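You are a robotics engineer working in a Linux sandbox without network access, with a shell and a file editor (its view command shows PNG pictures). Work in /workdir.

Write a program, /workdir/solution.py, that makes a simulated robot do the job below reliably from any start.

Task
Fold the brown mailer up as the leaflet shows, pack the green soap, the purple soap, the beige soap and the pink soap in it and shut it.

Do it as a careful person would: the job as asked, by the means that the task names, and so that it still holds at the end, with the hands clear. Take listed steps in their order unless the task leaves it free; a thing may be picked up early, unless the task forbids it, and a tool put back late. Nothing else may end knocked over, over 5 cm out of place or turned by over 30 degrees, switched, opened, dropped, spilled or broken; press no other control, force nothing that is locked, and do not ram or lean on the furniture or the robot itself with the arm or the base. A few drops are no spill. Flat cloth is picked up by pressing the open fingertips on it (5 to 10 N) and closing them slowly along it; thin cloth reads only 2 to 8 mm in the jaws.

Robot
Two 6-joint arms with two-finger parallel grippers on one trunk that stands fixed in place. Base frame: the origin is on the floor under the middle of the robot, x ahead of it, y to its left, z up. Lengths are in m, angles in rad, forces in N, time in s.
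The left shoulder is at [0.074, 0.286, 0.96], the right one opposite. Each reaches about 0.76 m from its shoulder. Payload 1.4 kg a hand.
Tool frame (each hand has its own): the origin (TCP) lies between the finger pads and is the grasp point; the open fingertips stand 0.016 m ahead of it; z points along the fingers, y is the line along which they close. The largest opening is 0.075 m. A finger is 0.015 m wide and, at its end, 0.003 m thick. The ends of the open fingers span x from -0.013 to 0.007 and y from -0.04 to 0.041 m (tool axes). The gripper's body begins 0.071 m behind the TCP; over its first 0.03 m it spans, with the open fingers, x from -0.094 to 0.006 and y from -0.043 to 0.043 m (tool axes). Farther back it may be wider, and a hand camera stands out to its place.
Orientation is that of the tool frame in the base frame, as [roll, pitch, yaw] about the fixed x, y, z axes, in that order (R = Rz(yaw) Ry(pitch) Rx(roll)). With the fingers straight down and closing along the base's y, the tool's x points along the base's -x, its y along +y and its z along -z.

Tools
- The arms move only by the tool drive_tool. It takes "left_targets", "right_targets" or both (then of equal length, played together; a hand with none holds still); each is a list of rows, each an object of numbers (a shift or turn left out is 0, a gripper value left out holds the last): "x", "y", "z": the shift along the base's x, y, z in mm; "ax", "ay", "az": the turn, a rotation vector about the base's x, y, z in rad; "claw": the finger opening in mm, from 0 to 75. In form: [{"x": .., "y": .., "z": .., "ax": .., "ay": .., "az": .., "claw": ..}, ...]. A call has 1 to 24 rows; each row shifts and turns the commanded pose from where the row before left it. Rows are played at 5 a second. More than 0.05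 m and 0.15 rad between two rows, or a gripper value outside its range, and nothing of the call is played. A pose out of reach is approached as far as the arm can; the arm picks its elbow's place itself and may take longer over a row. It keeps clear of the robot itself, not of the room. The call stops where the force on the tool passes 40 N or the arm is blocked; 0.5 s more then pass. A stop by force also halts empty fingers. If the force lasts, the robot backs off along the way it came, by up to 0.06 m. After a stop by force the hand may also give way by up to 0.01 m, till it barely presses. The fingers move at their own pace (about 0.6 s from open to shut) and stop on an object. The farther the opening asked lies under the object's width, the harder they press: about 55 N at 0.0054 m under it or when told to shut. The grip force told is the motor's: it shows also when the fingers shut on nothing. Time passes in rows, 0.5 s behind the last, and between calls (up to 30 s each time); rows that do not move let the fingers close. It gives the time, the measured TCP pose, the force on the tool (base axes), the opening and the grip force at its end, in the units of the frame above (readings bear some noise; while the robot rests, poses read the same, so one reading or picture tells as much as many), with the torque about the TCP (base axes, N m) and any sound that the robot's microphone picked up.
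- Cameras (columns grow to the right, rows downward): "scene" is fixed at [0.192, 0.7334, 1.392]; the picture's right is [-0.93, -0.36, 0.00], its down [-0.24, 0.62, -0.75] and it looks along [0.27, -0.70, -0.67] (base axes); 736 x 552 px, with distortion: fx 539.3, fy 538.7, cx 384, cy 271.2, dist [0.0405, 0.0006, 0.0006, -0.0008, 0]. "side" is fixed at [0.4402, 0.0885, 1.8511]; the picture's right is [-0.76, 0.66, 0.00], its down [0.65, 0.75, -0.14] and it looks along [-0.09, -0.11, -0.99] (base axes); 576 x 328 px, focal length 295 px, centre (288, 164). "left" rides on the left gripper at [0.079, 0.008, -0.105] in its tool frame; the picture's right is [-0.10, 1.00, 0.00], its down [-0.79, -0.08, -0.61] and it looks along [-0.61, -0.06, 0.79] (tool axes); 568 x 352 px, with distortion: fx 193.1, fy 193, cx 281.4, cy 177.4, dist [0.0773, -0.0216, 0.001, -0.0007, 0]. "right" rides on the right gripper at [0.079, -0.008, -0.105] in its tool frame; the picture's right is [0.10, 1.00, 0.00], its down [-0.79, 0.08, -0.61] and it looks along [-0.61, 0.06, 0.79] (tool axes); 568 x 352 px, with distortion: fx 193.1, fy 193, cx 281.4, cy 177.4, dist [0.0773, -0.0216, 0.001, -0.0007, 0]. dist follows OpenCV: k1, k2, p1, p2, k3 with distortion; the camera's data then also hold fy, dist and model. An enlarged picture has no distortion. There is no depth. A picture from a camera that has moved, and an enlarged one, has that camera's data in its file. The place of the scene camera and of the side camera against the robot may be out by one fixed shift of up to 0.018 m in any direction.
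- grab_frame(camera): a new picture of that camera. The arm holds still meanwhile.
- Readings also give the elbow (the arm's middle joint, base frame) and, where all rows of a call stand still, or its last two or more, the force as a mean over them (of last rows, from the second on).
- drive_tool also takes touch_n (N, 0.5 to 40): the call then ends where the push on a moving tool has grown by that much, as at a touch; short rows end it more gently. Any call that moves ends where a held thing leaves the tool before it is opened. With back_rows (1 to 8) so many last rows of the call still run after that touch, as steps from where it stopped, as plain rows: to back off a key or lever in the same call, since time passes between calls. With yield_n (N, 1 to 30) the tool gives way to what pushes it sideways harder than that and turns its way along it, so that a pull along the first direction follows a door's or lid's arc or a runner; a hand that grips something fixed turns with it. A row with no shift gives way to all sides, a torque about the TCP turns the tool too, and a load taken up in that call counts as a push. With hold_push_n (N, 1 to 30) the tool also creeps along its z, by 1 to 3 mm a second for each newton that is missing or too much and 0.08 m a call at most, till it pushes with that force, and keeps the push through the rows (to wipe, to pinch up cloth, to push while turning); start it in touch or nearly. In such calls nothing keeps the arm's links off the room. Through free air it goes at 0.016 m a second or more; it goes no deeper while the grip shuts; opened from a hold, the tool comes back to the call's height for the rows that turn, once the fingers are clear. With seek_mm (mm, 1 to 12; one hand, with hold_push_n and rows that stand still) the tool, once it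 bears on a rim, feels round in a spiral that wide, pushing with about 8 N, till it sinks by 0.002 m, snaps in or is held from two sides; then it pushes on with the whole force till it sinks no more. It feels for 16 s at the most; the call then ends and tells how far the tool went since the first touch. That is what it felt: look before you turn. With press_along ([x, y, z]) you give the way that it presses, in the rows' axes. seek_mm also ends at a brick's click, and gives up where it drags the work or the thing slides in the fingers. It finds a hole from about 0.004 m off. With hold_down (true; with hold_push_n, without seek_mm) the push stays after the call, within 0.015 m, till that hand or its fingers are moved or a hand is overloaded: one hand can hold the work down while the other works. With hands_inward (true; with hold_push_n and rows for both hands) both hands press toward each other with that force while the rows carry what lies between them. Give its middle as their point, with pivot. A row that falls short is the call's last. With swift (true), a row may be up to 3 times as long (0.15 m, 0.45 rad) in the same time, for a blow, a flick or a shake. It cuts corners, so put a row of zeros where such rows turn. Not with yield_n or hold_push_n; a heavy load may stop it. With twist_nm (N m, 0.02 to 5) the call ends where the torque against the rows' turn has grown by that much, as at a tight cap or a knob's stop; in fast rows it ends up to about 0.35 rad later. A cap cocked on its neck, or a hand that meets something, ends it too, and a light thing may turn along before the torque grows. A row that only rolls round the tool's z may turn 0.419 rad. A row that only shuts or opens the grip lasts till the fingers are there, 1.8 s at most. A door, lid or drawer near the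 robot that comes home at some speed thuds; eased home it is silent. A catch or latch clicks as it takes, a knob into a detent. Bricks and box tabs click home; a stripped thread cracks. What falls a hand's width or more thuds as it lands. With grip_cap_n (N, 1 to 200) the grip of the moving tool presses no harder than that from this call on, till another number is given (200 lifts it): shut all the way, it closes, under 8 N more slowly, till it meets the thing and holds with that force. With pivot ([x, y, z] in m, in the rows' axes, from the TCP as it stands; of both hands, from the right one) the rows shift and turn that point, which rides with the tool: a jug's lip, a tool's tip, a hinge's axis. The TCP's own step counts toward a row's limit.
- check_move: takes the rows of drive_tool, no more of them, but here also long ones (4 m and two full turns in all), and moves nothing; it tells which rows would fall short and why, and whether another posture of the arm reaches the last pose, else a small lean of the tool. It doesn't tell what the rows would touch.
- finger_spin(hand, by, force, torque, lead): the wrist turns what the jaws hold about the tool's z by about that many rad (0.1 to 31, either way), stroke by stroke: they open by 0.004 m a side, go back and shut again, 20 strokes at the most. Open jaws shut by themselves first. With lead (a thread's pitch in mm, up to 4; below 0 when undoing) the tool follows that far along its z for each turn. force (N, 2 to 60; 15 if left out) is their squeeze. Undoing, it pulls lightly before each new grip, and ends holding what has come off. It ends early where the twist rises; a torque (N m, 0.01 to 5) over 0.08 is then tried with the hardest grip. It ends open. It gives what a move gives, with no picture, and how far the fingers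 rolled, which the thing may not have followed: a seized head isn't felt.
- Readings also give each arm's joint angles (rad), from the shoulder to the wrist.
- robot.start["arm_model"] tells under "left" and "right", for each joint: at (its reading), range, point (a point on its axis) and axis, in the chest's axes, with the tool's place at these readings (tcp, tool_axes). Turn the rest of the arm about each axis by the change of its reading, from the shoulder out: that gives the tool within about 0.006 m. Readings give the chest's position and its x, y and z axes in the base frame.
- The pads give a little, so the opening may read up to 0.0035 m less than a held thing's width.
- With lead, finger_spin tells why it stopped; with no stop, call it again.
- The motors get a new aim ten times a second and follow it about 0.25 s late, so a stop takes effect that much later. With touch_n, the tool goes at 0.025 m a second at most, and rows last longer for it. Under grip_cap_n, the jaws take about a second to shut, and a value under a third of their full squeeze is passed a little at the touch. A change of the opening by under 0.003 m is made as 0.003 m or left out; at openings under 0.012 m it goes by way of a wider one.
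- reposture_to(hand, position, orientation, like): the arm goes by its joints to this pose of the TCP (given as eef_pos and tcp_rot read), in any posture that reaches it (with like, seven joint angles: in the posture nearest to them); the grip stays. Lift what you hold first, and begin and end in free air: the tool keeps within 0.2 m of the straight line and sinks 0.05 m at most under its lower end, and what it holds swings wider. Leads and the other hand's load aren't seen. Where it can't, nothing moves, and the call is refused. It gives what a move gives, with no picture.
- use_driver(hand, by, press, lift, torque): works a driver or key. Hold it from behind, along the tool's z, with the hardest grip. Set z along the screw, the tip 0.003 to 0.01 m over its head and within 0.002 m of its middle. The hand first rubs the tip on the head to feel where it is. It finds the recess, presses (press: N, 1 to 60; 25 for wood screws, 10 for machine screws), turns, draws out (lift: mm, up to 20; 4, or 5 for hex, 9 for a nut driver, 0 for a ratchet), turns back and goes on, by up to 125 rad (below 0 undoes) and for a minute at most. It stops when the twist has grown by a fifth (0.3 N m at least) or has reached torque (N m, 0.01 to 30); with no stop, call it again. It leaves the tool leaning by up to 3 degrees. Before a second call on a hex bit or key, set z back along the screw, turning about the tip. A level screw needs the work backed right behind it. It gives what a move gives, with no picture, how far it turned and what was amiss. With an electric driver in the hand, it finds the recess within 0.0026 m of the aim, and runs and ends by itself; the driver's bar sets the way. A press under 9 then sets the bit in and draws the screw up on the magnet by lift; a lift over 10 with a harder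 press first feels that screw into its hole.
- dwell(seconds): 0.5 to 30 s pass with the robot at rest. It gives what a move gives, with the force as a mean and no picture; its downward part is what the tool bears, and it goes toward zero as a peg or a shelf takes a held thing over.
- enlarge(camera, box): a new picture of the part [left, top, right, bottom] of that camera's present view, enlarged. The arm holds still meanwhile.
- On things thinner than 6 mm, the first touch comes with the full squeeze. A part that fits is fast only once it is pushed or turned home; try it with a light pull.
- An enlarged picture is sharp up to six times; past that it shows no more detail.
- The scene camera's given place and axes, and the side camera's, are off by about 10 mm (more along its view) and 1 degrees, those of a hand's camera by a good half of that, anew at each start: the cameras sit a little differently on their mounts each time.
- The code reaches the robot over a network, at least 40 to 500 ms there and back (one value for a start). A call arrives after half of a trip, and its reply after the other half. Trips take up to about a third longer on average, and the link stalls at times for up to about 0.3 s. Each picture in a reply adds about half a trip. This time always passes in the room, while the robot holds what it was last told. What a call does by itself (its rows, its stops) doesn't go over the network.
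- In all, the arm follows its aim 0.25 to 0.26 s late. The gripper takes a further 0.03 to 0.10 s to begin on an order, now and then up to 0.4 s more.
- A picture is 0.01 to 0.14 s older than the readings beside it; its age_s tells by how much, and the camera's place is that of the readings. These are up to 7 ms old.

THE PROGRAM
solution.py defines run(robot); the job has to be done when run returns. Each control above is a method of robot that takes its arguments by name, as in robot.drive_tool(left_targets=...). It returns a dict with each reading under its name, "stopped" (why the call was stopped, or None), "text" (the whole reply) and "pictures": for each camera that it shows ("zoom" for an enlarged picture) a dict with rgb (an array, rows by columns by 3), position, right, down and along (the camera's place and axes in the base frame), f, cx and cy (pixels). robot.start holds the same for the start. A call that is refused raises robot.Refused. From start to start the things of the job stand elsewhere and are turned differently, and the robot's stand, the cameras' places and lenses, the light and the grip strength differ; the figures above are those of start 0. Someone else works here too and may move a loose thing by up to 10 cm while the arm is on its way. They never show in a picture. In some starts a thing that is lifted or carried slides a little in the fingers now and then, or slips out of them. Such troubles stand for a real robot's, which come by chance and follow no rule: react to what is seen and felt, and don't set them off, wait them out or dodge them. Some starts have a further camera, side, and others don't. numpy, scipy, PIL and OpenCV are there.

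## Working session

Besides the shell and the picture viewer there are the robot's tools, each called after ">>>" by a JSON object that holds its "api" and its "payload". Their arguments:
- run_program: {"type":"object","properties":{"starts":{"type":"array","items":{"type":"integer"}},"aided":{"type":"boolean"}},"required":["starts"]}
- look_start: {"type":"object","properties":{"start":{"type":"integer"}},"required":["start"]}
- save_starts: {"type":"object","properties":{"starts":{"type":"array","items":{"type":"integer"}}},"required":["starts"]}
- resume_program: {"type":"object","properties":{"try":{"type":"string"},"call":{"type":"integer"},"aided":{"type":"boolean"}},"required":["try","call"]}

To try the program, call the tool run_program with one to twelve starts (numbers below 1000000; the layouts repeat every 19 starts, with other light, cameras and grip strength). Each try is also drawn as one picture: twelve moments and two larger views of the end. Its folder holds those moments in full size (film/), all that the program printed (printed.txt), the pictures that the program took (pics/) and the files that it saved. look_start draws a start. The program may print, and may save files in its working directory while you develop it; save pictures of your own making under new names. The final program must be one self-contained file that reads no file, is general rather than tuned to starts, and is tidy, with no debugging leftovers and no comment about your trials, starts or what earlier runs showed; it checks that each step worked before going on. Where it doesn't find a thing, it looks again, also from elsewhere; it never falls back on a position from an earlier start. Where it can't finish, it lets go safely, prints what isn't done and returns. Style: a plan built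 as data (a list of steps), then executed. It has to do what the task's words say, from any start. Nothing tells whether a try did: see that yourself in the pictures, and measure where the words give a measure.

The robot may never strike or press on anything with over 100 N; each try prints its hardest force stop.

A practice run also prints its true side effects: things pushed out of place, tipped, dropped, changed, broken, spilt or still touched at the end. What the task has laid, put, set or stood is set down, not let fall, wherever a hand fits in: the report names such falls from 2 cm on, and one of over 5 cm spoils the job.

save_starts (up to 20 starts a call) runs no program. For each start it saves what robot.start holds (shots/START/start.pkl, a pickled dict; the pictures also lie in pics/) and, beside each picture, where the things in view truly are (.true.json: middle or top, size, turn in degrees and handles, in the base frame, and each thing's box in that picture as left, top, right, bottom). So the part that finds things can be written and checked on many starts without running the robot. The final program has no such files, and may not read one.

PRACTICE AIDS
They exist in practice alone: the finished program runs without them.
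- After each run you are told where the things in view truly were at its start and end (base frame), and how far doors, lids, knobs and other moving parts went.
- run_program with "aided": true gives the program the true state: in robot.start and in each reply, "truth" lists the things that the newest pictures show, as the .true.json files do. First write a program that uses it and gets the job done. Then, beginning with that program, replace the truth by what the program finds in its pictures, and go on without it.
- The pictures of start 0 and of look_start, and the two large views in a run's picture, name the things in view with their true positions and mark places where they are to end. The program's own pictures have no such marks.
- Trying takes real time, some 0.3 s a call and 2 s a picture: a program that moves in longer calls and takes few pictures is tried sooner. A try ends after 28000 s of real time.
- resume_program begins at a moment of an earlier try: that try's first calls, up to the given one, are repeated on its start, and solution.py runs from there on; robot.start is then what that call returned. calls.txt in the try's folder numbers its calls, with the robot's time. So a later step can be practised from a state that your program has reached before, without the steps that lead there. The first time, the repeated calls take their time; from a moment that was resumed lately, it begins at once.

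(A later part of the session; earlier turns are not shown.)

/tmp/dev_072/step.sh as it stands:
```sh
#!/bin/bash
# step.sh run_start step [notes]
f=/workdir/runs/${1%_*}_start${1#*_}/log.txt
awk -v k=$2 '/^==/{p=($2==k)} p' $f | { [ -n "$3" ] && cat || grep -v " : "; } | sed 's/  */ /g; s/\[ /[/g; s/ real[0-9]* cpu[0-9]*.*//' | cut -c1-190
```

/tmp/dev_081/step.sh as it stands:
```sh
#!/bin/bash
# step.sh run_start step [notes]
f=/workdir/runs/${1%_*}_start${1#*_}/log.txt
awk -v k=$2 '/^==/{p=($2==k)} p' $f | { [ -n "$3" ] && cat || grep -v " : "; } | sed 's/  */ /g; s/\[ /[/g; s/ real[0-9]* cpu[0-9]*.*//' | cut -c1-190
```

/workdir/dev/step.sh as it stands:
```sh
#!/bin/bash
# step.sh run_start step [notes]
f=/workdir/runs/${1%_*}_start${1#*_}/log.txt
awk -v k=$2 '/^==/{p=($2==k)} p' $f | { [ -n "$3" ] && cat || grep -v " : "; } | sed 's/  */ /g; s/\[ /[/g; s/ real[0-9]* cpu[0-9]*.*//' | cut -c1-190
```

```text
truly, parts that move: brown mailer right wall top turns from 90 (shut) to 0 (open) degrees: 0 at the start, -1.6 to 101 on the way, 83.1 at the end; brown mailer right inner wall turns from 90 (shut) to 0 (open) degrees: 0 at the start, -1.5 to 107.6 on the way, 96 at the end; brown mailer right outer wall turns from 90 (shut) to 0 (open) degrees: -0 at the start, -1 to 90.5 on the way, 89.5 at the end; brown mailer right front ear turns from 90 (shut) to 0 (open) degrees: -0 at the start, -20.9 to 150 on the way, 89.5 at the end; brown mailer right back ear turns from 90 (shut) to 0 (open) degrees: 0 at the start, 0 to 147.4 on the way, 89.5 at the end; brown mailer front wall turns from 90 (shut) to 0 (open) degrees: 0 at the start, 0 to 144.9 on the way, 89.4 at the end; brown mailer back wall turns from 90 (shut) to 0 (open) degrees: -0 at the start, -0.4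 to 91.2 on the way, 90.8 at the end; brown mailer right lid wing turns from 90 (shut) to 0 (open) degrees: 0 at the start, 0 to 160.7 on the way, 88.8 at the end
OK t1969 real4126  0 1ppb 2 3pb 4pb 5cht 6b 7b 8b 9bbb 10ci 11r 12i 13r 14ct 15t 16t 17t 18b 19cb 20ct 21cs 22t

start 22: the program ran to its end; ended at 1128 s after 631 calls; force stops 0; side effects: none; picture: runs/082_start22/film.png
truly, at the start (base frame, m): brown mailer middle [0.464, 0.264, 0.741], turned -112.0 degrees; green soap middle [0.506, -0.086, 0.754], turned 122.0 degrees; brown mailer inside top [0.468, 0.262, 0.742], turned -112.0 degrees; purple soap middle [0.46, -0.022, 0.754], turned 125.0 degrees; beige soap middle [0.448, -0.128, 0.754], turned 128.0 degrees; pink soap middle [0.402, -0.065, 0.754], turned 131.0 degrees; brown mailer front wall middle [0.388, 0.294, 0.741], turned to 0.0 degrees (shut 90.0, open 0.0); brown mailer right front ear middle [0.349, 0.192, 0.741], turned to -0.0 degrees (shut 90.0, open 0.0); green soap tray middle [0.454, -0.075, 0.745], turned 126.0 degrees; brown mailer right outer wall middle [0.422, 0.158, 0.741], turned to -0.0 degrees (shut 90.0, open 0.0); brown mailer left front ear middle [0.429, 0.394, 0.741], turned to -0.0 degrees (shut 90.0, open 0.0); brown mailer right wall top middle [0.412, 0.131, 0.741], turned to 0.0 degrees (shut 90.0, open 0.0); brown mailer right inner wall middle [0.401, 0.104, 0.741], turned to 0.0 degrees (shut 90.0, open 0.0); brown mailer left outer wall middle [0.506, 0.369, 0.741], turned to -0.0 degrees (shut 90.0, open 0.0); brown mailer back wall middle [0.541, 0.233, 0.741], turned to -0.0 degrees (shut 90.0, open 0.0); brown mailer right back ear middle [0.499, 0.133, 0.741], turned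 to 0.0 degrees (shut 90.0, open 0.0)
truly, at the end (base frame, m): brown mailer middle [0.449, 0.234, 0.743], turned -131.0 degrees; green soap middle [0.506, -0.086, 0.754], turned 122.0 degrees; brown mailer inside top [0.452, 0.231, 0.745], turned -131.0 degrees; purple soap middle [0.46, -0.022, 0.754], turned 125.0 degrees; beige soap middle [0.448, -0.128, 0.754], turned 128.0 degrees; pink soap middle [0.402, -0.065, 0.754], turned 131.0 degrees; brown mailer front wall middle [0.408, 0.271, 0.769], turned to 90.5 degrees (shut 90.0, open 0.0); brown mailer left front ear middle [0.484, 0.322, 0.766], turned to 78.7 degrees (shut 90.0, open 0.0); brown mailer left outer wall middle [0.524, 0.319, 0.741], turned to 1.0 degrees (shut 90.0, open 0.0); brown mailer left wall top middle [0.543, 0.341, 0.741], turned to 0.1 degrees (shut 90.0, open 0.0); brown mailer left inner wall middle [0.562, 0.362, 0.741], turned to 0.1 degrees (shut 90.0, open 0.0); brown mailer right front ear middle [0.361, 0.185, 0.77], turned to 62.3 degrees (shut 90.0, open 0.0); brown mailer left back ear middle [0.55, 0.26, 0.776], turned to 87.1 degrees (shut 90.0, open 0.0); brown mailer right outer wall middle [0.374, 0.148, 0.743], turned to -5.3 degrees (shut 90.0, open 0.0); brown mailer back wall middle [0.507, 0.184, 0.761], turned to 41.8 degrees (shut 90.0, open 0.0); brown mailer right back ear middle [0.437, 0.131, 0.78], turned to 84.9 degrees (shut 90.0, open 0.0)
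truly, parts that move: brown mailer front wall turns from 90 (shut) to 0 (open) degrees: 0 at the start, 0 to 152.7 on the way, 90.5 at the end; brown mailer right front ear turns from 90 (shut) to 0 (open) degrees: -0 at the start, -46.9 to 154.8 on the way, 62.3 at the end; brown mailer right outer wall turns from 90 (shut) to 0 (open) degrees: -0 at the start, -50 to 7.2 on the way, -5.3 at the end; brown mailer left front ear turns from 90 (shut) to 0 (open) degrees: -0 at the start, -46.5 to 148.4 on the way, 78.7 at the end; brown mailer right wall top turns from 90 (shut) to 0 (open) degrees: 0 at the start, -9 to 124.2 on the way, 46.8 at the end; brown mailer right inner wall turns from 90 (shut) to 0 (open) degrees: 0 at the start, -8.3 to 17.3 on the way, 2 at the end; brown mailer left outer wall turns from 90 (shut) to 0 (open) degrees: -0 at the start, -0 to 1.4 on the way, 1 at the end; brown mailer back wall turns from 90 (shut) to 0 (open) degrees: -0 at the start, -0 to 92.2 on the way, 41.8 at the end
FAIL t1128 real2265  0 1ppb 2 3pb 4pcb 5ctt 6cb 7cb 8bbbbb

start 23: the program ran to its end; ended at 385 s after 226 calls; force stops 0; side effects: none; picture: runs/082_start23/film.png
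truly, at the start (base frame, m): brown mailer middle [0.323, 0.184, 0.741], turned -104.0 degrees; green soap middle [0.467, -0.165, 0.754], turned 115.0 degrees; brown mailer inside top [0.327, 0.183, 0.742], turned -104.0 degrees; purple soap middle [0.428, -0.097, 0.754], turned 118.0 degrees; beige soap middle [0.404, -0.201, 0.754], turned 121.0 degrees; pink soap middle [0.365, -0.133, 0.754], turned 124.0 degrees; brown mailer right outer wall middle [0.296, 0.074, 0.741], turned to -0.0 degrees (shut 90.0, open 0.0); brown mailer right front ear middle [0.218, 0.098, 0.741], turned to -0.0 degrees (shut 90.0, open 0.0); brown mailer right wall top middle [0.289, 0.046, 0.741], turned to 0.0 degrees (shut 90.0, open 0.0); brown mailer right inner wall middle [0.282, 0.018, 0.741], turned to 0.0 degrees (shut 90.0, open 0.0); brown mailer front wall middle [0.243, 0.204, 0.741], turned to 0.0 degrees (shut 90.0, open 0.0); brown mailer right back ear middle [0.376, 0.059, 0.741], turned to 0.0 degrees (shut 90.0, open 0.0); brown mailer back wall middle [0.403, 0.164, 0.741], turned to -0.0 degrees (shut 90.0, open 0.0); brown mailer right lid wing middle [0.461, 0.051, 0.741], turned to 0.0 degrees (shut 90.0, open 0.0); brown mailer left front ear middle [0.27, 0.309, 0.741], turned to -0.0 degrees (shut 90.0, open 0.0); brown mailer left outer wall middle [0.35, 0.294, 0.741], turned to -0.0 degrees (shut 90.0, open 0.0)
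truly, at the end (base frame, m): brown mailer middle [0.316, 0.189, 0.741], turned -105.0 degrees; green soap middle [0.467, -0.165, 0.754], turned 115.0 degrees; brown mailer inside top [0.32, 0.188, 0.743], turned -105.0 degrees; purple soap middle [0.428, -0.097, 0.754], turned 118.0 degrees; beige soap middle [0.404, -0.201, 0.754], turned 121.0 degrees; pink soap middle [0.365, -0.133, 0.754], turned 124.0 degrees; brown mailer left inner wall middle [0.359, 0.355, 0.741], turned to -0.0 degrees (shut 90.0, open 0.0); brown mailer left wall top middle [0.352, 0.327, 0.741], turned to -0.0 degrees (shut 90.0, open 0.0); brown mailer left front ear middle [0.265, 0.315, 0.744], turned to 0.0 degrees (shut 90.0, open 0.0); brown mailer left outer wall middle [0.345, 0.299, 0.741], turned to 0.0 degrees (shut 90.0, open 0.0); brown mailer left back ear middle [0.422, 0.274, 0.741], turned to 0.0 degrees (shut 90.0, open 0.0); brown mailer front wall middle [0.236, 0.21, 0.744], turned to 5.4 degrees (shut 90.0, open 0.0); brown mailer left lid wing middle [0.5, 0.241, 0.741], turned to 0.0 degrees (shut 90.0, open 0.0); brown mailer back wall middle [0.396, 0.168, 0.741], turned to -0.0 degrees (shut 90.0, open 0.0); green soap tray middle [0.416, -0.149, 0.745], turned 120.0 degrees; brown mailer lid middle [0.474, 0.148, 0.741], turned to 0.0 degrees (shut 90.0, open 0.0)
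truly, parts that move: brown mailer right outer wall turns from 90 (shut) to 0 (open) degrees: -0 at the start, -0 to 0.1 on the way, 0.1 at the end; brown mailer right front ear turns from 90 (shut) to 0 (open) degrees: -0 at the start, -0 to -0 on the way, 0 at the end; brown mailer right wall top turns from 90 (shut) to 0 (open) degrees: 0 at the start, 0 to 0 on the way, -0 at the end; brown mailer right inner wall turns from 90 (shut) to 0 (open) degrees: 0 at the start, 0 to 0 on the way, -0 at the end; brown mailer front wall turns from 90 (shut) to 0 (open) degrees: 0 at the start, 0 to 5.6 on the way, 5.4 at the end; brown mailer right back ear turns from 90 (shut) to 0 (open) degrees: 0 at the start, 0 to 0 on the way, 0 at the end; brown mailer back wall turns from 90 (shut) to 0 (open) degrees: -0 at the start, -0 to -0 on the way, -0 at the end; brown mailer right lid wing turns from 90 (shut) to 0 (open) degrees: 0 at the start, 0 to 0 on the way, 0 at the end
FAIL t385 real695  0 1pppppppppppp

start 24: the program ran to its end; ended at 2200 s after 1087 calls; force stops 0; side effects: none; picture: runs/082_start24/film.png
truly, at the start (base frame, m): brown mailer middle [0.437, 0.179, 0.741], turned -96.0 degrees; green soap middle [0.427, -0.162, 0.754], turned -24.0 degrees; brown mailer inside top [0.441, 0.179, 0.742], turned -96.0 degrees; purple soap middle [0.5, -0.188, 0.754], turned -21.0 degrees; beige soap middle [0.451, -0.094, 0.754], turned -18.0 degrees; pink soap middle [0.524, -0.12, 0.754], turned -15.0 degrees; brown mailer front wall middle [0.355, 0.187, 0.741], turned to 0.0 degrees (shut 90.0, open 0.0); brown mailer right front ear middle [0.346, 0.079, 0.741], turned to -0.0 degrees (shut 90.0, open 0.0); brown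 mailer left front ear middle [0.367, 0.295, 0.741], turned to -0.0 degrees (shut 90.0, open 0.0); brown mailer right outer wall middle [0.426, 0.066, 0.741], turned to -0.0 degrees (shut 90.0, open 0.0); brown mailer right wall top middle [0.423, 0.037, 0.741], turned to 0.0 degrees (shut 90.0, open 0.0); brown mailer right inner wall middle [0.421, 0.009, 0.741], turned to 0.0 degrees (shut 90.0, open 0.0); brown mailer left outer wall middle [0.448, 0.292, 0.741], turned to -0.0 degrees (shut 90.0, open 0.0); brown mailer back wall middle [0.519, 0.171, 0.741], turned to -0.0 degrees (shut 90.0, open 0.0); brown mailer left wall top middle [0.451, 0.321, 0.741], turned to 0.0 degrees (shut 90.0, open 0.0); brown mailer right back ear middle [0.507, 0.063, 0.741], turned to 0.0 degrees (shut 90.0, open 0.0)
truly, at the end (base frame, m): brown mailer middle [0.431, 0.083, 0.741], turned -29.0 degrees; green soap middle [0.414, 0.118, 0.752], turned -31.0 degrees; brown mailer inside top [0.433, 0.087, 0.742], turned -29.0 degrees; purple soap middle [0.47, 0.082, 0.752], turned -27.0 degrees; beige soap middle [0.39, 0.075, 0.752], turned -27.0 degrees; pink soap middle [0.447, 0.045, 0.752], turned -30.0 degrees; brown mailer left back ear middle [0.373, 0.152, 0.766], turned to 89.5 degrees (shut 90.0, open 0.0); brown mailer left wall top middle [0.358, 0.125, 0.794], turned to 83.8 degrees (shut 90.0, open 0.0); brown mailer left outer wall middle [0.355, 0.126, 0.768], turned to 89.5 degrees (shut 90.0, open 0.0); brown mailer left inner wall middle [0.361, 0.123, 0.769], turned to 95.4 degrees (shut 90.0, open 0.0); brown mailer left lid wing middle [0.364, 0.121, 0.772], turned to 88.8 degrees (shut 90.0, open 0.0); brown mailer back wall middle [0.459, 0.132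, 0.768], turned to 90.8 degrees (shut 90.0, open 0.0); green soap tray middle [0.475, -0.141, 0.745], turned -20.0 degrees; brown mailer left front ear middle [0.342, 0.097, 0.766], turned to 89.5 degrees (shut 90.0, open 0.0); brown mailer lid middle [0.432, 0.084, 0.792], turned to 91.5 degrees (shut 90.0, open 0.0)
truly, parts that move: brown mailer front wall turns from 90 (shut) to 0 (open) degrees: 0 at the start, 0 to 145.3 on the way, 89.4 at the end; brown mailer right front ear turns from 90 (shut) to 0 (open) degrees: -0 at the start, -22 to 143.9 on the way, 89.5 at the end; brown mailer left front ear turns from 90 (shut) to 0 (open) degrees: -0 at the start, -21.7 to 147.3 on the way, 89.5 at the end; brown mailer right outer wall turns from 90 (shut) to 0 (open) degrees: -0 at the start, -0 to 90.5 on the way, 89.5 at the end; brown mailer right wall top turns from 90 (shut) to 0 (open) degrees: 0 at the start, 0 to 100.9 on the way, 88.9 at the end; brown mailer right inner wall turns from 90 (shut) to 0 (open) degrees: 0 at the start, 0 to 107.8 on the way, 90.5 at the end; brown mailer left outer wall turns from 90 (shut) to 0 (open) degrees: -0 at the start, -0 to 90.5 on the way, 89.5 at the end; brown mailer back wall turns from 90 (shut) to 0 (open) degrees: -0 at the start, -0 to 91.2 on the way, 90.8 at the end
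OK t2199 real4517  0 1ppbb 2 3pb 4pb 5ch 6b 7b 8b 9cb 10i 11rs 12i 13r 14t 15t 16ct 17t 18b 19cb 20t 21cs 22t

start 27: the program ran to its end; ended at 2442 s after 1156 calls; force stops 0; side effects: none; picture: runs/082_start27/film.png
truly, at the start (base frame, m): brown mailer middle [0.499, 0.132, 0.741], turned -7.0 degrees; green soap middle [0.494, -0.227, 0.754], turned -15.0 degrees; brown mailer inside top [0.499, 0.136, 0.742], turned -7.0 degrees; purple soap middle [0.571, -0.241, 0.754], turned -12.0 degrees; beige soap middle [0.507, -0.157, 0.754], turned -9.0 degrees; pink soap middle [0.584, -0.171, 0.754], turned -6.0 degrees; brown mailer left inner wall middle [0.329, 0.153, 0.741], turned to 0.0 degrees (shut 90.0, open 0.0); brown mailer left wall top middle [0.357, 0.149, 0.741], turned to 0.0 degrees (shut 90.0, open 0.0); brown mailer left outer wall middle [0.386, 0.146, 0.741], turned to -0.0 degrees (shut 90.0, open 0.0); brown mailer left front ear middle [0.381, 0.065, 0.741], turned to -0.0 degrees (shut 90.0, open 0.0); brown mailer left back ear middle [0.401, 0.226, 0.741], turned to 0.0 degrees (shut 90.0, open 0.0); brown mailer front wall middle [0.489, 0.05, 0.741], turned to 0.0 degrees (shut 90.0, open 0.0); brown mailer back wall middle [0.509, 0.214, 0.741], turned to -0.0 degrees (shut 90.0, open 0.0); brown mailer left lid wing middle [0.423, 0.308, 0.741], turned to 0.0 degrees (shut 90.0, open 0.0); brown mailer lid middle [0.519, 0.294, 0.741], turned to -0.0 degrees (shut 90.0, open 0.0); brown mailer right front ear middle [0.597, 0.038, 0.741], turned to -0.0 degrees (shut 90.0, open 0.0)
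truly, at the end (base frame, m): brown mailer middle [0.421, 0.092, 0.741], turned -28.0 degrees; green soap middle [0.406, 0.13, 0.752], turned -31.0 degrees; brown mailer inside top [0.423, 0.095, 0.742], turned -28.0 degrees; purple soap middle [0.46, 0.094, 0.752], turned -27.0 degrees; beige soap middle [0.507, -0.156, 0.754], turned -9.0 degrees; pink soap middle [0.433, 0.051, 0.752], turned 151.0 degrees; brown mailer left back ear middle [0.361, 0.159, 0.766], turned to 89.5 degrees (shut 90.0, open 0.0); brown mailer left wall top middle [0.346, 0.131, 0.794], turned to 88.7 degrees (shut 90.0, open 0.0); brown mailer left outer wall middle [0.344, 0.133, 0.768], turned to 89.5 degrees (shut 90.0, open 0.0); brown mailer left lid wing middle [0.353, 0.128, 0.772], turned to 90.0 degrees (shut 90.0, open 0.0); brown mailer left inner wall middle [0.349, 0.13, 0.768], turned to 90.5 degrees (shut 90.0, open 0.0); brown mailer back wall middle [0.447, 0.141, 0.768], turned to 90.8 degrees (shut 90.0, open 0.0); green soap tray middle [0.539, -0.199, 0.745], turned -10.0 degrees; brown mailer left front ear middle [0.332, 0.103, 0.766], turned to 89.5 degrees (shut 90.0, open 0.0); brown mailer lid middle [0.421, 0.092, 0.792], turned to 91.5 degrees (shut 90.0, open 0.0)
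truly, parts that move: brown mailer left inner wall turns from 90 (shut) to 0 (open) degrees: 0 at the start, 0 to 98.7 on the way, 90.5 at the end; brown mailer left wall top turns from 90 (shut) to 0 (open) degrees: 0 at the start, 0 to 101.2 on the way, 88.7 at the end; brown mailer left outer wall turns from 90 (shut) to 0 (open) degrees: -0 at the start, -0 to 90.5 on the way, 89.5 at the end; brown mailer left front ear turns from 90 (shut) to 0 (open) degrees: -0 at the start, -19.3 to 145.8 on the way, 89.5 at the end; brown mailer left back ear turns from 90 (shut) to 0 (open) degrees: 0 at the start, 0 to 144.5 on the way, 89.5 at the end; brown mailer front wall turns from 90 (shut) to 0 (open) degrees: 0 at the start, 0 to 144.3 on the way, 89.4 at the end; brown mailer back wall turns from 90 (shut) to 0 (open) degrees: -0 at the start, -0 to 91.2 on the way, 90.8 at the end; brown mailer left lid wing turns from 90 (shut) to 0 (open) degrees: 0 at the start, 0 to 154.6 on the way, 90 at the end
OK t2442 real5210  0 1ppb 2 3cpb 4ppb 5ch 6b 7b 8bbb 9b 10i! 11r 12i 13r 14ct 15t 16t! 17tt 18cb 19b 20t 21cs 22t

start 28: the program ran to its end; ended at 1058 s after 600 calls; force stops 0; side effects: none; picture: runs/082_start28/film.png
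truly, at the start (base frame, m): brown mailer middle [0.472, 0.254, 0.741], turned -59.0 degrees; green soap middle [0.416, -0.196, 0.754], turned -47.0 degrees; brown mailer inside top [0.476, 0.256, 0.742], turned -59.0 degrees; purple soap middle [0.474, -0.249, 0.754], turned -44.0 degrees; beige soap middle [0.465, -0.143, 0.754], turned -41.0 degrees; pink soap middle [0.523, -0.196, 0.754], turned -38.0 degrees; brown mailer front wall middle [0.402, 0.212, 0.741], turned to 0.0 degrees (shut 90.0, open 0.0); brown mailer left front ear middle [0.347, 0.306, 0.741], turned to -0.0 degrees (shut 90.0, open 0.0); brown mailer right front ear middle [0.459, 0.119, 0.741], turned to -0.0 degrees (shut 90.0, open 0.0); brown mailer left outer wall middle [0.414, 0.352, 0.741], turned to -0.0 degrees (shut 90.0, open 0.0); brown mailer right outer wall middle [0.531, 0.157, 0.741], turned to -0.0 degrees (shut 90.0, open 0.0); brown mailer left wall top middle [0.399, 0.377, 0.741], turned to 0.0 degrees (shut 90.0, open 0.0); brown mailer right wall top middle [0.546, 0.132, 0.741], turned to 0.0 degrees (shut 90.0, open 0.0); brown mailer left inner wall middle [0.385, 0.401, 0.741], turned to 0.0 degrees (shut 90.0, open 0.0); brown mailer right inner wall middle [0.56, 0.107, 0.741], turned to 0.0 degrees (shut 90.0, open 0.0); brown mailer back wall middle [0.543, 0.297, 0.741], turned to -0.0 degrees (shut 90.0, open 0.0)
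truly, at the end (base frame, m): brown mailer middle [0.428, 0.16, 0.741], turned -89.0 degrees; green soap middle [0.416, -0.196, 0.754], turned -47.0 degrees; brown mailer inside top [0.432, 0.16, 0.742], turned -89.0 degrees; purple soap middle [0.474, -0.249, 0.754], turned -44.0 degrees; beige soap middle [0.465, -0.143, 0.754], turned -41.0 degrees; pink soap middle [0.523, -0.196, 0.754], turned -38.0 degrees; brown mailer left inner wall middle [0.425, 0.331, 0.741], turned to -0.0 degrees (shut 90.0, open 0.0); brown mailer left front ear middle [0.354, 0.262, 0.766], turned to -37.5 degrees (shut 90.0, open 0.0); brown mailer left wall top middle [0.426, 0.302, 0.741], turned to -0.1 degrees (shut 90.0, open 0.0); brown mailer left outer wall middle [0.426, 0.273, 0.741], turned to 0.2 degrees (shut 90.0, open 0.0); brown mailer left back ear middle [0.486, 0.247, 0.776], turned to 86.4 degrees (shut 90.0, open 0.0); brown mailer left lid wing middle [0.566, 0.259, 0.812], turned to 0.1 degrees (shut 90.0, open 0.0); brown mailer front wall middle [0.371, 0.159, 0.767], turned to 88.1 degrees (shut 90.0, open 0.0); green soap tray middle [0.47, -0.196, 0.745], turned -43.0 degrees; brown mailer back wall middle [0.505, 0.161, 0.759], turned to 40.9 degrees (shut 90.0, open 0.0); brown mailer lid middle [0.566, 0.162, 0.811], turned to -0.6 degrees (shut 90.0, open 0.0)
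truly, parts that move: brown mailer front wall turns from 90 (shut) to 0 (open) degrees: 0 at the start, 0 to 159 on the way, 88.1 at the end; brown mailer left front ear turns from 90 (shut) to 0 (open) degrees: -0 at the start, -69.2 to -0 on the way, -37.5 at the end; brown mailer right front ear turns from 90 (shut) to 0 (open) degrees: -0 at the start, -69.4 to 147.4 on the way, 84.5 at the end; brown mailer left outer wall turns from 90 (shut) to 0 (open) degrees: -0 at the start, -0 to 0.6 on the way, 0.2 at the end; brown mailer right outer wall turns from 90 (shut) to 0 (open) degrees: -0 at the start, -0 to 20 on the way, 5.1 at the end; brown mailer left wall top turns from 90 (shut) to 0 (open) degrees: 0 at the start, -0.1 to 0 on the way, -0.1 at the end; brown mailer right wall top turns from 90 (shut) to 0 (open) degrees: 0 at the start, 0 to 26 on the way, 7.6 at the end; brown mailer left inner wall turns from 90 (shut) to 0 (open) degrees: 0 at the start, 0 to 0 on the way, -0 at the end
FAIL t1058 real2229  0 1pbb 2 3cpb 4pb 5ch 6b 7b 8bbbbb!

start 29: the program ran to its end; ended at 1674 s after 1062 calls; force stops 0; side effects: none; picture: runs/082_start29/film.png
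truly, at the start (base frame, m): brown mailer middle [0.428, 0.243, 0.741], turned -56.0 degrees; green soap middle [0.436, -0.173, 0.754], turned -24.0 degrees; brown mailer inside top [0.431, 0.245, 0.742], turned -56.0 degrees; purple soap middle [0.51, -0.198, 0.754], turned -21.0 degrees; beige soap middle [0.46, -0.105, 0.754], turned -18.0 degrees; pink soap middle [0.533, -0.13, 0.754], turned -15.0 degrees; brown mailer front wall middle [0.359, 0.197, 0.741], turned to 0.0 degrees (shut 90.0, open 0.0); brown mailer right front ear middle [0.421, 0.108, 0.741], turned to -0.0 degrees (shut 90.0, open 0.0); brown mailer left front ear middle [0.3, 0.288, 0.741], turned to -0.0 degrees (shut 90.0, open 0.0); brown mailer right outer wall middle [0.491, 0.149, 0.741], turned to -0.0 degrees (shut 90.0, open 0.0); brown mailer right wall top middle [0.507, 0.125, 0.741], turned to 0.0 degrees (shut 90.0, open 0.0); brown mailer right inner wall middle [0.523, 0.101, 0.741], turned to 0.0 degrees (shut 90.0, open 0.0); brown mailer left outer wall middle [0.365, 0.337, 0.741], turned to -0.0 degrees (shut 90.0, open 0.0); brown mailer left wall top middle [0.348, 0.362, 0.741], turned to 0.0 degrees (shut 90.0, open 0.0); brown mailer back wall middle [0.496, 0.289, 0.741], turned to -0.0 degrees (shut 90.0, open 0.0); brown mailer right back ear middle [0.556, 0.198, 0.741], turned to 0.0 degrees (shut 90.0, open 0.0)
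truly, at the end (base frame, m): brown mailer middle [0.43, 0.074, 0.741], turned -96.0 degrees; green soap middle [0.426, -0.194, 0.754], turned -14.0 degrees; brown mailer inside top [0.434, 0.073, 0.742], turned -96.0 degrees; purple soap middle [0.503, -0.207, 0.754], turned -11.0 degrees; beige soap middle [0.438, -0.123, 0.754], turned -8.0 degrees; pink soap middle [0.515, -0.136, 0.754], turned -5.0 degrees; brown mailer left inner wall middle [0.447, 0.22, 0.8], turned to 0.6 degrees (shut 90.0, open 0.0); brown mailer left wall top middle [0.445, 0.2, 0.78], turned to -0.2 degrees (shut 90.0, open 0.0); brown mailer left front ear middle [0.404, 0.166, 0.769], turned to 78.5 degrees (shut 90.0, open 0.0); brown mailer left outer wall middle [0.442, 0.179, 0.76], turned to 44.0 degrees (shut 90.0, open 0.0); green soap tray middle [0.47, -0.165, 0.745], turned -9.0 degrees; brown mailer left back ear middle [0.495, 0.153, 0.776], turned to 86.5 degrees (shut 90.0, open 0.0); brown mailer left lid wing middle [0.571, 0.155, 0.821], turned to 0.1 degrees (shut 90.0, open 0.0); pink face cloth middle [0.66, 0.694, 0.758], its own corners [[0.635, 0.71, 0.743], [0.534, 0.686, 0.745], [0.574, 0.669, 0.763], [0.73, 0.616, 0.743]], 36% lying open; brown mailer front wall middle [0.371, 0.08, 0.767], turned to 81.3 degrees (shut 90.0, open 0.0)
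truly, parts that move: brown mailer front wall turns from 90 (shut) to 0 (open) degrees: 0 at the start, 0 to 137.5 on the way, 81.3 at the end; brown mailer right front ear turns from 90 (shut) to 0 (open) degrees: -0 at the start, -3.9 to 159.4 on the way, 88.3 at the end; brown mailer left front ear turns from 90 (shut) to 0 (open) degrees: -0 at the start, -3.7 to 148.6 on the way, 78.5 at the end; brown mailer right outer wall turns from 90 (shut) to 0 (open) degrees: -0 at the start, -1.6 to 90.6 on the way, 51.6 at the end; brown mailer right wall top turns from 90 (shut) to 0 (open) degrees: 0 at the start, -0.9 to 57.5 on the way, 31.4 at the end; brown mailer right inner wall turns from 90 (shut) to 0 (open) degrees: 0 at the start, -0.7 to 124.9 on the way, 72.3 at the end; brown mailer left outer wall turns from 90 (shut) to 0 (open) degrees: -0 at the start, -6.2 to 88.5 on the way, 44 at the end; brown mailer left wall top turns from 90 (shut) to 0 (open) degrees: 0 at the start, -3.3 to 8.3 on the way, -0.2 at the end
FAIL t1674 real3889  0 1ppb 2 3cpb 4pb 5h 6b 7b 8b 9bbb 10ci 11r!r!r!r!r!r!r!

start 31: the program ran to its end; ended at 2049 s after 1116 calls; force stops 0; side effects: none; picture: runs/082_start31/film.png
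truly, at the start (base frame, m): brown mailer middle [0.331, 0.079, 0.741], turned -112.0 degrees; green soap middle [0.327, -0.282, 0.754], turned -89.0 degrees; brown mailer inside top [0.335, 0.078, 0.742], turned -112.0 degrees; purple soap middle [0.335, -0.36, 0.754], turned -86.0 degrees; beige soap middle [0.399, -0.276, 0.754], turned -83.0 degrees; pink soap middle [0.406, -0.353, 0.754], turned -80.0 degrees; green soap tray middle [0.367, -0.318, 0.745], turned -85.0 degrees; brown mailer right outer wall middle [0.289, -0.026, 0.741], turned to -0.0 degrees (shut 90.0, open 0.0); brown mailer right wall top middle [0.278, -0.053, 0.741], turned to 0.0 degrees (shut 90.0, open 0.0); brown mailer right front ear middle [0.216, 0.009, 0.741], turned to -0.0 degrees (shut 90.0, open 0.0); brown mailer right inner wall middle [0.267, -0.08, 0.741], turned to 0.0 degrees (shut 90.0, open 0.0); brown mailer right back ear middle [0.366, -0.052, 0.741], turned to 0.0 degrees (shut 90.0, open 0.0); brown mailer front wall middle [0.255, 0.11, 0.741], turned to 0.0 degrees (shut 90.0, open 0.0); brown mailer back wall middle [0.408, 0.048, 0.741], turned to -0.0 degrees (shut 90.0, open 0.0); brown mailer right lid wing middle [0.449, -0.072, 0.741], turned to 0.0 degrees (shut 90.0, open 0.0); brown mailer lid middle [0.483, 0.018, 0.741], turned to -0.0 degrees (shut 90.0, open 0.0)
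truly, at the end (base frame, m): brown mailer middle [0.422, 0.082, 0.741], turned -41.0 degrees; green soap middle [0.418, 0.127, 0.752], turned -48.0 degrees; brown mailer inside top [0.425, 0.085, 0.742], turned -41.0 degrees; purple soap middle [0.46, 0.08, 0.752], turned 139.0 degrees; beige soap middle [0.384, 0.09, 0.752], turned -42.0 degrees; pink soap middle [0.428, 0.043, 0.752], turned -41.0 degrees; green soap tray middle [0.376, -0.32, 0.745], turned -86.0 degrees; pink face cloth middle [0.61, 0.594, 0.758], its own corners [[0.585, 0.61, 0.743], [0.484, 0.586, 0.745], [0.524, 0.569, 0.763], [0.68, 0.516, 0.743]], 36% lying open; brown mailer left back ear middle [0.378, 0.161, 0.766], turned to 89.5 degrees (shut 90.0, open 0.0); brown mailer left wall top middle [0.358, 0.137, 0.794], turned to 83.6 degrees (shut 90.0, open 0.0); brown mailer left outer wall middle [0.356, 0.139, 0.768], turned to 89.5 degrees (shut 90.0, open 0.0); brown mailer left inner wall middle [0.36, 0.135, 0.769], turned to 95.6 degrees (shut 90.0, open 0.0); brown mailer left lid wing middle [0.364, 0.132, 0.772], turned to 91.5 degrees (shut 90.0, open 0.0); brown mailer left front ear middle [0.337, 0.113, 0.766], turned to 89.5 degrees (shut 90.0, open 0.0); brown mailer back wall middle [0.458, 0.125, 0.768], turned to 90.8 degrees (shut 90.0, open 0.0); brown mailer lid middle [0.423, 0.083, 0.792], turned to 91.5 degrees (shut 90.0, open 0.0)
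truly, parts that move: brown mailer right outer wall turns from 90 (shut) to 0 (open) degrees: -0 at the start, -0 to 90.5 on the way, 89.5 at the end; brown mailer right wall top turns from 90 (shut) to 0 (open) degrees: 0 at the start, -1.5 to 99.5 on the way, 83.1 at the end; brown mailer right front ear turns from 90 (shut) to 0 (open) degrees: -0 at the start, -17.9 to 150.8 on the way, 89.5 at the end; brown mailer right inner wall turns from 90 (shut) to 0 (open) degrees: 0 at the start, -1.2 to 109.8 on the way, 96.2 at the end; brown mailer right back ear turns from 90 (shut) to 0 (open) degrees: 0 at the start, 0 to 144.3 on the way, 89.5 at the end; brown mailer front wall turns from 90 (shut) to 0 (open) degrees: 0 at the start, 0 to 143.8 on the way, 89.4 at the end; brown mailer back wall turns from 90 (shut) to 0 (open) degrees: -0 at the start, -0 to 91.1 on the way, 90.8 at the end; brown mailer right lid wing turns from 90 (shut) to 0 (open) degrees: 0 at the start, 0 to 149.9 on the way, 88.7 at the end
OK t2049 real4153  0 1ppbbb 2 3pb 4pb 5tt 6b 7b 8b 9b 10ci 11r 12i 13r 14tct 15tt 16t 17t 18cb 19b 20t 21cs 22t
```

```bash
cd /workdir; cat /tmp/dryall.txt; dev/step.sh 082_20 9 | tail -8; dev/step.sh 082_20 10 | head -20
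```

```text
L0: 1Pb 2 3C(36,8,-84)Pb 4PB 5H 6b 7B 8b 9B 10C(40,4,-84)s 11s 12S 13S 14C(42,8,-44)t 15t 16t 17t 18C(42,4,-84)b 19B 20t 21C(42,8,-34)S 22t ok
L1: 1Pb 2 3C(40,10,-49)Pb 4PB 5T 6b 7B 8b 9C(42,6,-89)B 10s 11s 12S 13S 14c(42,8,-49)t 15t 16t 17t 18C(42,6,-89)b 19B 20t 21C(42,8,-39)S 22t ok
L2: 1PB 2 3Pb 4PB 5H 6C(42,6,-94)b 7B 8b 9B 10s 11s 12S 13S 14c(42,8,-44)t 15t 16t 17t 18C(42,6,-84)b 19B 20t 21C(42,8,-34)S 22t ok
L3: 1Pb 2 3Pb 4C(40,18,-112)PB 5C(46,18,-52)T 6b 7C(40,22,-102)B 8b 9B 10C(40,16,-82)s 11s 12S 13S 14t 15t 16C(42,14,-52)t 17t 18b 19C(42,14,-82)B 20t 21C(43,14,-52)S 22t ok
L4: 1PPb 2C(34,16,-64)b 3 4PB 5C(38,12,-44)T 6C(38,10,-124)b 7B 8C(42,12,-124)b 9B 10c(42,10,-84)s 11s 12S 13S 14t 15t 16C(42,8,-54)t 17t 18b 19C(40,6,-74)B 20t 21C(42,8,-34)S 22t ok
L5: 1Pb 2 3Pb 4PB 5C(40,18,-86)H 6b 7B 8b 9C(40,10,-86)B 10s 11s 12S 13S 14t 15t 16t 17t 18b 19B 20t 21C(44,8,-36)S 22t ok
L6: 1Pb 2 3C(46,24,-57)PC(48,10,33)B 4Pb 5T 6B 7C(44,22,-87)B 8b 9C(44,14,-87)B 10s 11s 12S 13S 14T 15C(48,14,-27)T 16T 17tC(44,10,-97)t (22s) 18b 19B 20t 21C(46,12,-67)S 22t ok
L7: 1Pb 2C(37,22,-33)Pb 3 4PB 5C(37,18,-23)T 6C(41,24,-53)b 7C(43,26,-73)B 8b 9C(43,18,-93)B 10C(45,18,-73)s 11s 12S 13S 14C(45,16,-43)t 15t 16T 17T 18C(43,16,-93)b 19B 20t 21C(45,14,-23)S 22t ok
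L8: 1Pb 2 3C(42,7,-97)Pb 4PB 5c(38,5,-87)H 6b 7B 8b 9B 10c(42,5,-87)s 11s 12S 13S 14c(42,7,-47)t 15t 16t 17tt 18C(42,5,-87)b 19B 20t 21C(42,7,-37)S 22t ok
L9: 1Pb 2 3C(39,9,-99)Pb 4PB 5C(41,13,-89)H 6b 7B 8b 9C(41,5,-89)B 10s 11s 12S 13S 14c(43,7,-49)t 15t 16t 17t 18C(41,5,-89)b 19B 20t 21C(43,7,-39)S 22t ok
L10: 1Pb 2 3C(37,12,-96)Pb 4PB 5H 6b 7B 8b 9B 10C(41,10,-96)s 11s 12S 13S 14c(43,8,-46)t 15t 16t 17t 18C(41,6,-86)b 19B 20t 21C(43,8,-36)S 22t ok
L11: 1PB 2 3c(39,5,-99)Pb 4PB 5 !{'again', "the hands can't get at it"} FAILED folding the back wall [ 39.3   5.4 -99. ]
L12: 1PB 2 3Pb 4PB 5c(37,6,-92)H 6b 7B 8b 9B 10c(41,6,-82)s 11s 12S 13S 14tt 15tt 16t 17t 18b 19B 20t 21C(41,8,-32)S 22t ok
L13: 1Pb 2C(44,21,-86)Pb 3 4PB 5C(48,19,-26)T 6C(46,13,-116)b 7B 8b 9B 10c(44,13,-86)s 11s 12S 13S 14C(46,11,-56)t 15t 16tt 17tt 18b 19C(44,11,-86)B 20t 21C(46,11,-56)S 22t ok
L14: 1Pb 2 3C(34,13,-42)Pb 4PB 5HT 6C(38,11,-62)b 7B 8b 9B 10C(40,13,-42)s 11C(38,15,-102)s 12S 13S 14c(40,9,-52)t 15tt 16tt 17T 18b 19b 20T 21S 22t ok
L15: 1PPb 2C(43,14,-95)b 3 4PB 5c(43,14,-75)H 6b 7B 8b 9C(43,6,-85)B 10s 11s 12S 13S 14t 15t 16t 17t 18b 19B 20t 21C(45,8,-45)S 22t ok
L16: 1Pb 2 3Pb 4PB 5T 6b 7B 8b 9C(41,5,-85)B 10s 11s 12S 13S 14c(41,9,-45)t 15t 16t 17t 18C(41,5,-85)b 19B 20t 21C(41,9,-35)S 22t ok
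L17: 1Pb 2 3C(43,10,-113)Pb 4PB 5c(41,14,-83)H 6b 7B 8b 9C(41,6,-93)B 10s 11s 12S 13S 14t 15t 16t 17t 18b 19B 20t 21C(45,8,-43)S 22t ok
L18: 1Pb 2 3C(36,16,-78)Pb 4PB 5H 6C(38,6,-98)b 7B 8b 9B 10s 11s 12S 13S 14c(40,10,-48)t 15t 16tt 17C(40,14,-48)tt 18C(40,6,-88)b 19B 20t 21C(40,10,-38)S 22t ok
 c489 survey 0.92 d5.5 low=0(1)
== 9 s13 c489 t827
 c489 bend at[399 65 -90] l s3.4 z[5 2 -8] x[6 -7 2] | hold r s2.8 z[-5 1 -9] x[9 0 -5]
 c492 look r 0.79 d2.2
 c500 look l 0.88 d2.5
 c508 . set miss[-0.5 -0. -1.4] tip[-179.4 -42.6 8.9] w0.0 g39 F[4 1 -2] low=0(12) lwtT=0(7) liw=0(6) M(402,61,0,-90,0)
 c518 . bent holder[-1.9 -5.4 -0. ] tip[-88.5 -45. 41.7] w0.0 g40 F[5 1 -4] lbe=85(92) lfe=84(90) low=51(90) lwtT=0(11)
 c534 survey 0.89 d6.3 lbe=85(84) lfe=84(84) low=58(50)
== 10 s14 c534 t899
creasing the top of the right wall: the hands can't get at it
 c537 survey 0.87 d0.2
== 10 s15 c537 t924
creasing the top of the right wall: the hands can't get at it
 c539 survey 0.88 d0.1
== 10 s16 c539 t924
creasing the top of the right wall: the hands can't get at it
 c541 survey 0.88 d0.1
== 10 s17 c541 t924
creasing the top of the right wall: the hands can't get at it
 c543 survey 0.87 d0.1
== 10 s18 c543 t924
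creasing the top of the right wall: the hands can't get at it
== 10 s19 c543 end
```

```bash
cd /workdir; dev/step.sh 082_23 1 | head -40; cat dev/debug.py | sed -n 36,113p
```

```text
== 1 s1 c26 t32
 c26 pinch at[322 176 -102] l s1.4 z[3 0 -10] x[10 0 3] 
 c28 look l 0.91 d13.4
 c37 . up tip[-56.4 -64.8 17.3] w52.6 g0 F[0 -1 -19]
 c43 survey 0.97 d10.8
== 1 s2 c43 t64
 c43 pinch at[322 184 -103] l s0.9 z[3 0 -10] x[10 0 3] 
 c45 look l 0.91 d0.9
 c54 . up tip[-57. -64.4 18.1] w51.1 g0 F[0 -1 -20]
 c59 survey 0.99 d1.2
== 1 s3 c59 t92
 c59 pinch at[321 185 -103] l s0.2 z[3 0 -10] x[10 0 3] 
 c61 look l 0.91 d0.8
 c71 . up tip[-57.7 -64.6 18.9] w53.0 g0 F[0 -1 -20]
 c76 survey 0.98 d1.0
== 1 s4 c76 t121
 c76 pinch at[320 186 -103] l s-0.5 z[2 0 -10] x[10 0 2] 
 c78 look l 0.90 d0.8
 c87 . up tip[-56.8 -64.2 17.4] w50.3 g0 F[0 -1 -20] fw=-1(3) M(319,187,0,-104,0)
 c92 survey 0.98 d1.9 fw=3
== 1 s5 c92 t148
 c92 pinch at[318 186 -103] l s-1.1 z[3 0 -10] x[10 0 3] 
 c94 look l 0.93 d0.6
 c104 . up tip[-57.5 -64.6 18.7] w51.5 g0 F[1 -1 -21]
 c109 survey 0.98 d0.3
== 1 s6 c109 t177
 c109 pinch at[318 186 -103] l s-1.9 z[3 0 -10] x[10 0 3] 
 c111 look l 0.91 d0.8
 c121 . up tip[-56.7 -65.7 19.4] w51.9 g0 F[1 -1 -21]
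 c126 survey 0.99 d0.3
== 1 s7 c126 t207
 c126 pinch at[318 186 -103] l s-2.4 z[2 0 -10] x[10 0 2] 
 c128 look l 0.92 d0.4
 c138 . up tip[-57. -65. 18.2] w51.5 g0 F[0 -1 -21]
 c143 survey 0.98 d0.5
== 1 s8 c143 t236
 c143 pinch at[317 186 -103] l s-2.9 z[3 0 -9] x[9 0 3] 
 c145 look l 0.92 d0.2
 c154 . up tip[-57.7 -65.5 17.3] w52.6 g0 F[1 -1 -21]
 c159 survey 0.98 d0.2
    v = _shoot(self, arm); r = DBG.reply
    pickle.dump(dict(pic={k: x for k, x in r['pictures'][arm.hand].items() if k != 'rgb'}, rgb=cv2.imencode('.png', r['pictures'][arm.hand]['rgb'])[1], hand=arm.hand, state=snapshot(self), truth=r.get('truth'), r={k: x for k, x in r.items() if k not in ('pictures', 'truth')}), open(f'c{DBG.calls:04d}_{arm.hand}.pkl', 'wb'))
    return v
Bench.shoot = shoot
def folds_text(b):
    o = ''
    for i, n in enumerate(BLANK.names):
        a, t = b.tracker.folds[i] / DEG, DBG.fresh.get(n)
        if (abs(a - DBG.folds.get(n, (0, 0))[0]) > 2.5 or (t is not None and abs(t - DBG.folds.get(n, (0, 0))[1]) > 2.5)):
            o += f' {short(n)}={a:.0f}' + (f'({t:.0f})' if t is not None else ''); DBG.folds[n] = (a, t if t is not None else a)
    m = DBG.truth.get('brown mailer')
    p = (round(m['centre'][0] * 1e3), round(m['centre'][1] * 1e3), round(m['centre'][2] * 1e3) - 741, round(m['yaw']), m['tilt']) if m else tuple(np.round(b.tracker.place * [1e3, 1e3, 1 / DEG]).astype(int).tolist())
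    if DBG.place is None or np.abs(np.subtract(p, DBG.place)).max() > 2:
        o += ' M' + str(p).replace(' ', ''); DBG.place = p
    return o
_update = Tracker.update
def update(self, sights, creases=None, least=0.7):
    arm = sights[-1].arm
    if creases is not None: pickle.dump(creases, open(f'g{DBG.calls:04d}.pkl', 'wb'))
    p0 = apply(inv(self.box()) @ arm.pose(), TIP); q = _update(self, sights, creases, least); p1 = apply(inv(self.box()) @ arm.pose(), TIP)
    print(f'  c{DBG.calls} ' + ('survey' if creases is not None else f'look {arm.hand[0]}') + f' {self.share:.2f} d{norm(p1 - p0) / MM:.1f}' + folds_text(DBG.bench))
    return q
Tracker.update = update
def describe(b, c):
    R = b.tracker.box()[:3, :3].T @ c.poses()[0][:3, :3]
    return f'{c.arm.hand[0]} s{c.score:.1f} z{np.round(R[:, 2] * 10).astype(int)} x{np.round(R[:, 0] * 10).astype(int)}'
_do = Bench.do
def do(self, way):
    name = (way.job.strokes[0].course if 'side_job' in way.job.perform.__qualname__ else way.job.perform).__qualname__.split('.')[1]; DBG.brief += name[0]
    print(f'  c{DBG.calls} {name} at{np.round(self.tracker.place * [1e3, 1e3, 1 / DEG]).astype(int)}', describe(self, way.work), '| hold ' + describe(self, way.hold) if way.hold else '')
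    return _do(self, way)
Bench.do = do
def probe(b, arm, tag=''):
    if DBG.probes: b.shoot(arm)
    T = inv(b.tracker.box()) @ arm.pose()
    print(f'  c{DBG.calls} . {tag} tip{apply(T, TIP) / MM} w{arm.opening / MM:.1f} g{DBG.grip.get(arm.hand, 0):.0f} F{np.round(b.tracker.box()[:3, :3].T @ arm.effort()).astype(int)}' + folds_text(b))
Bench.probe = probe
def note(b, arm, tag):
    if DBG.notes: print(f'  c{DBG.calls} : {tag}')
Bench.note = note
def zoom(b, tag, cam='scene', half=0.16, p=None):
    if cam not in DBG.cams: DBG.cams[cam] = b.call('grab_frame', camera=cam)['pictures'][cam]
    c = DBG.cams[cam]; d = (b.tracker.box()[:3, 3] + [0, 0, 0.05] if p is None else p) - c['position']; z = d @ c['along']
    u = c['cx'] + c['f'] * d @ c['right'] / z; v = c['cy'] + c['f'] * d @ c['down'] / z; H, W = c['rgb'].shape[:2]; h = half * c['f'] / z; w = h * W / H
    r = b.call('enlarge', camera=cam, box=[int(max(0, u - w)), int(max(0, v - h)), int(min(W, u + w)), int(min(H, v + h))])
    Image.fromarray(r['pictures']['zoom']['rgb']).save(f'z{DBG.calls:04d}_{tag}.png'); print(f'  c{DBG.calls} zoom {tag}' + folds_text(b))
def save_state(b, k):
    s = snapshot(b)
    s['bench'] = {n: v for n, v in b.__dict__.items() if n not in ('robot', 'arms', 'tracker')}
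    s['calls'] = DBG.calls; s['step'] = k
    pickle.dump(s, open(f'state{DBG.states:02d}.pkl', 'wb')); DBG.states += 1
def run(robot):
    t0 = time.time(); first = 0
    if STATES:
        def off(st):
            arms = pickle.loads(zlib.decompress(base64.b64decode(st)))['arms']
            return min([norm((a['reading'] @ a['told_mount'])[:3, 3] - robot.start['pictures'][h]['position']) for h, a in arms.items() if h in robot.start.get('pictures', {})] + [norm(a['reading'][:3, 3] - robot.start[h + '_eef_pos']) for h, a in arms.items() if h + '_eef_pos' in robot.start])
        STATE = min(STATES.values(), key=off)
        b = Packer.__new__(Packer); b.robot = robot; b.heard = []; b.arms = {h: Arm.__new__(Arm) for h in HANDS}; b.tracker = Tracker.__new__(Tracker); b.tracker.arms = b.arms
        b.squeezed = None; b.swung = set(); b.tried = {h: [] for h in HANDS}; b.fixed, b.tray, b.soaps, b.packed, b.clicks, b.edge = NOTHING, None, dict.fromkeys(SOAP_TINTS), set(), dict.fromkeys(SIDES, 0), 0.2
        s = pickle.loads(zlib.decompress(base64.b64decode(STATE))); restore(b, s); b.__dict__.update(s['bench']); first = DBG.first or s['step']; DBG.calls = s['calls']
    else: b = Packer(robot)
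    DBG.bench = b; ok = True
    for t in robot.start.get('truth') or []: DBG.truth[t['name']] = t
    try:
        for k, step in list(enumerate(PLAN))[first:DBG.stop]:
            def act(b):
                print(f'== {k} s{DBG.states} c{DBG.calls} t{DBG.time:.0f} real{time.time() - t0:.0f} cpu{time.process_time():.0f}', step.what); save_state(b, k)
                try: step.act(b)
                except Exception: DBG.brief += '!'; raise
            DBG.brief += f' {k}'
            ok = carry_out(b, step._replace(act=act))
            if not ok: break
        print(f'== {k + bool(ok)} s{DBG.states} c{DBG.calls} end'); save_state(b, k + bool(ok))
        if DBG.stop == 99: b.retire()
    except Exception:
        ok = False; print(traceback.format_exc()); DBG.brief += ' CRASH ' + traceback.format_exc().splitlines()[-1][:100]
    builtins.print('OK' if ok else 'FAIL', f't{DBG.time:.0f} real{time.time() - t0:.0f}', DBG.brief)
```

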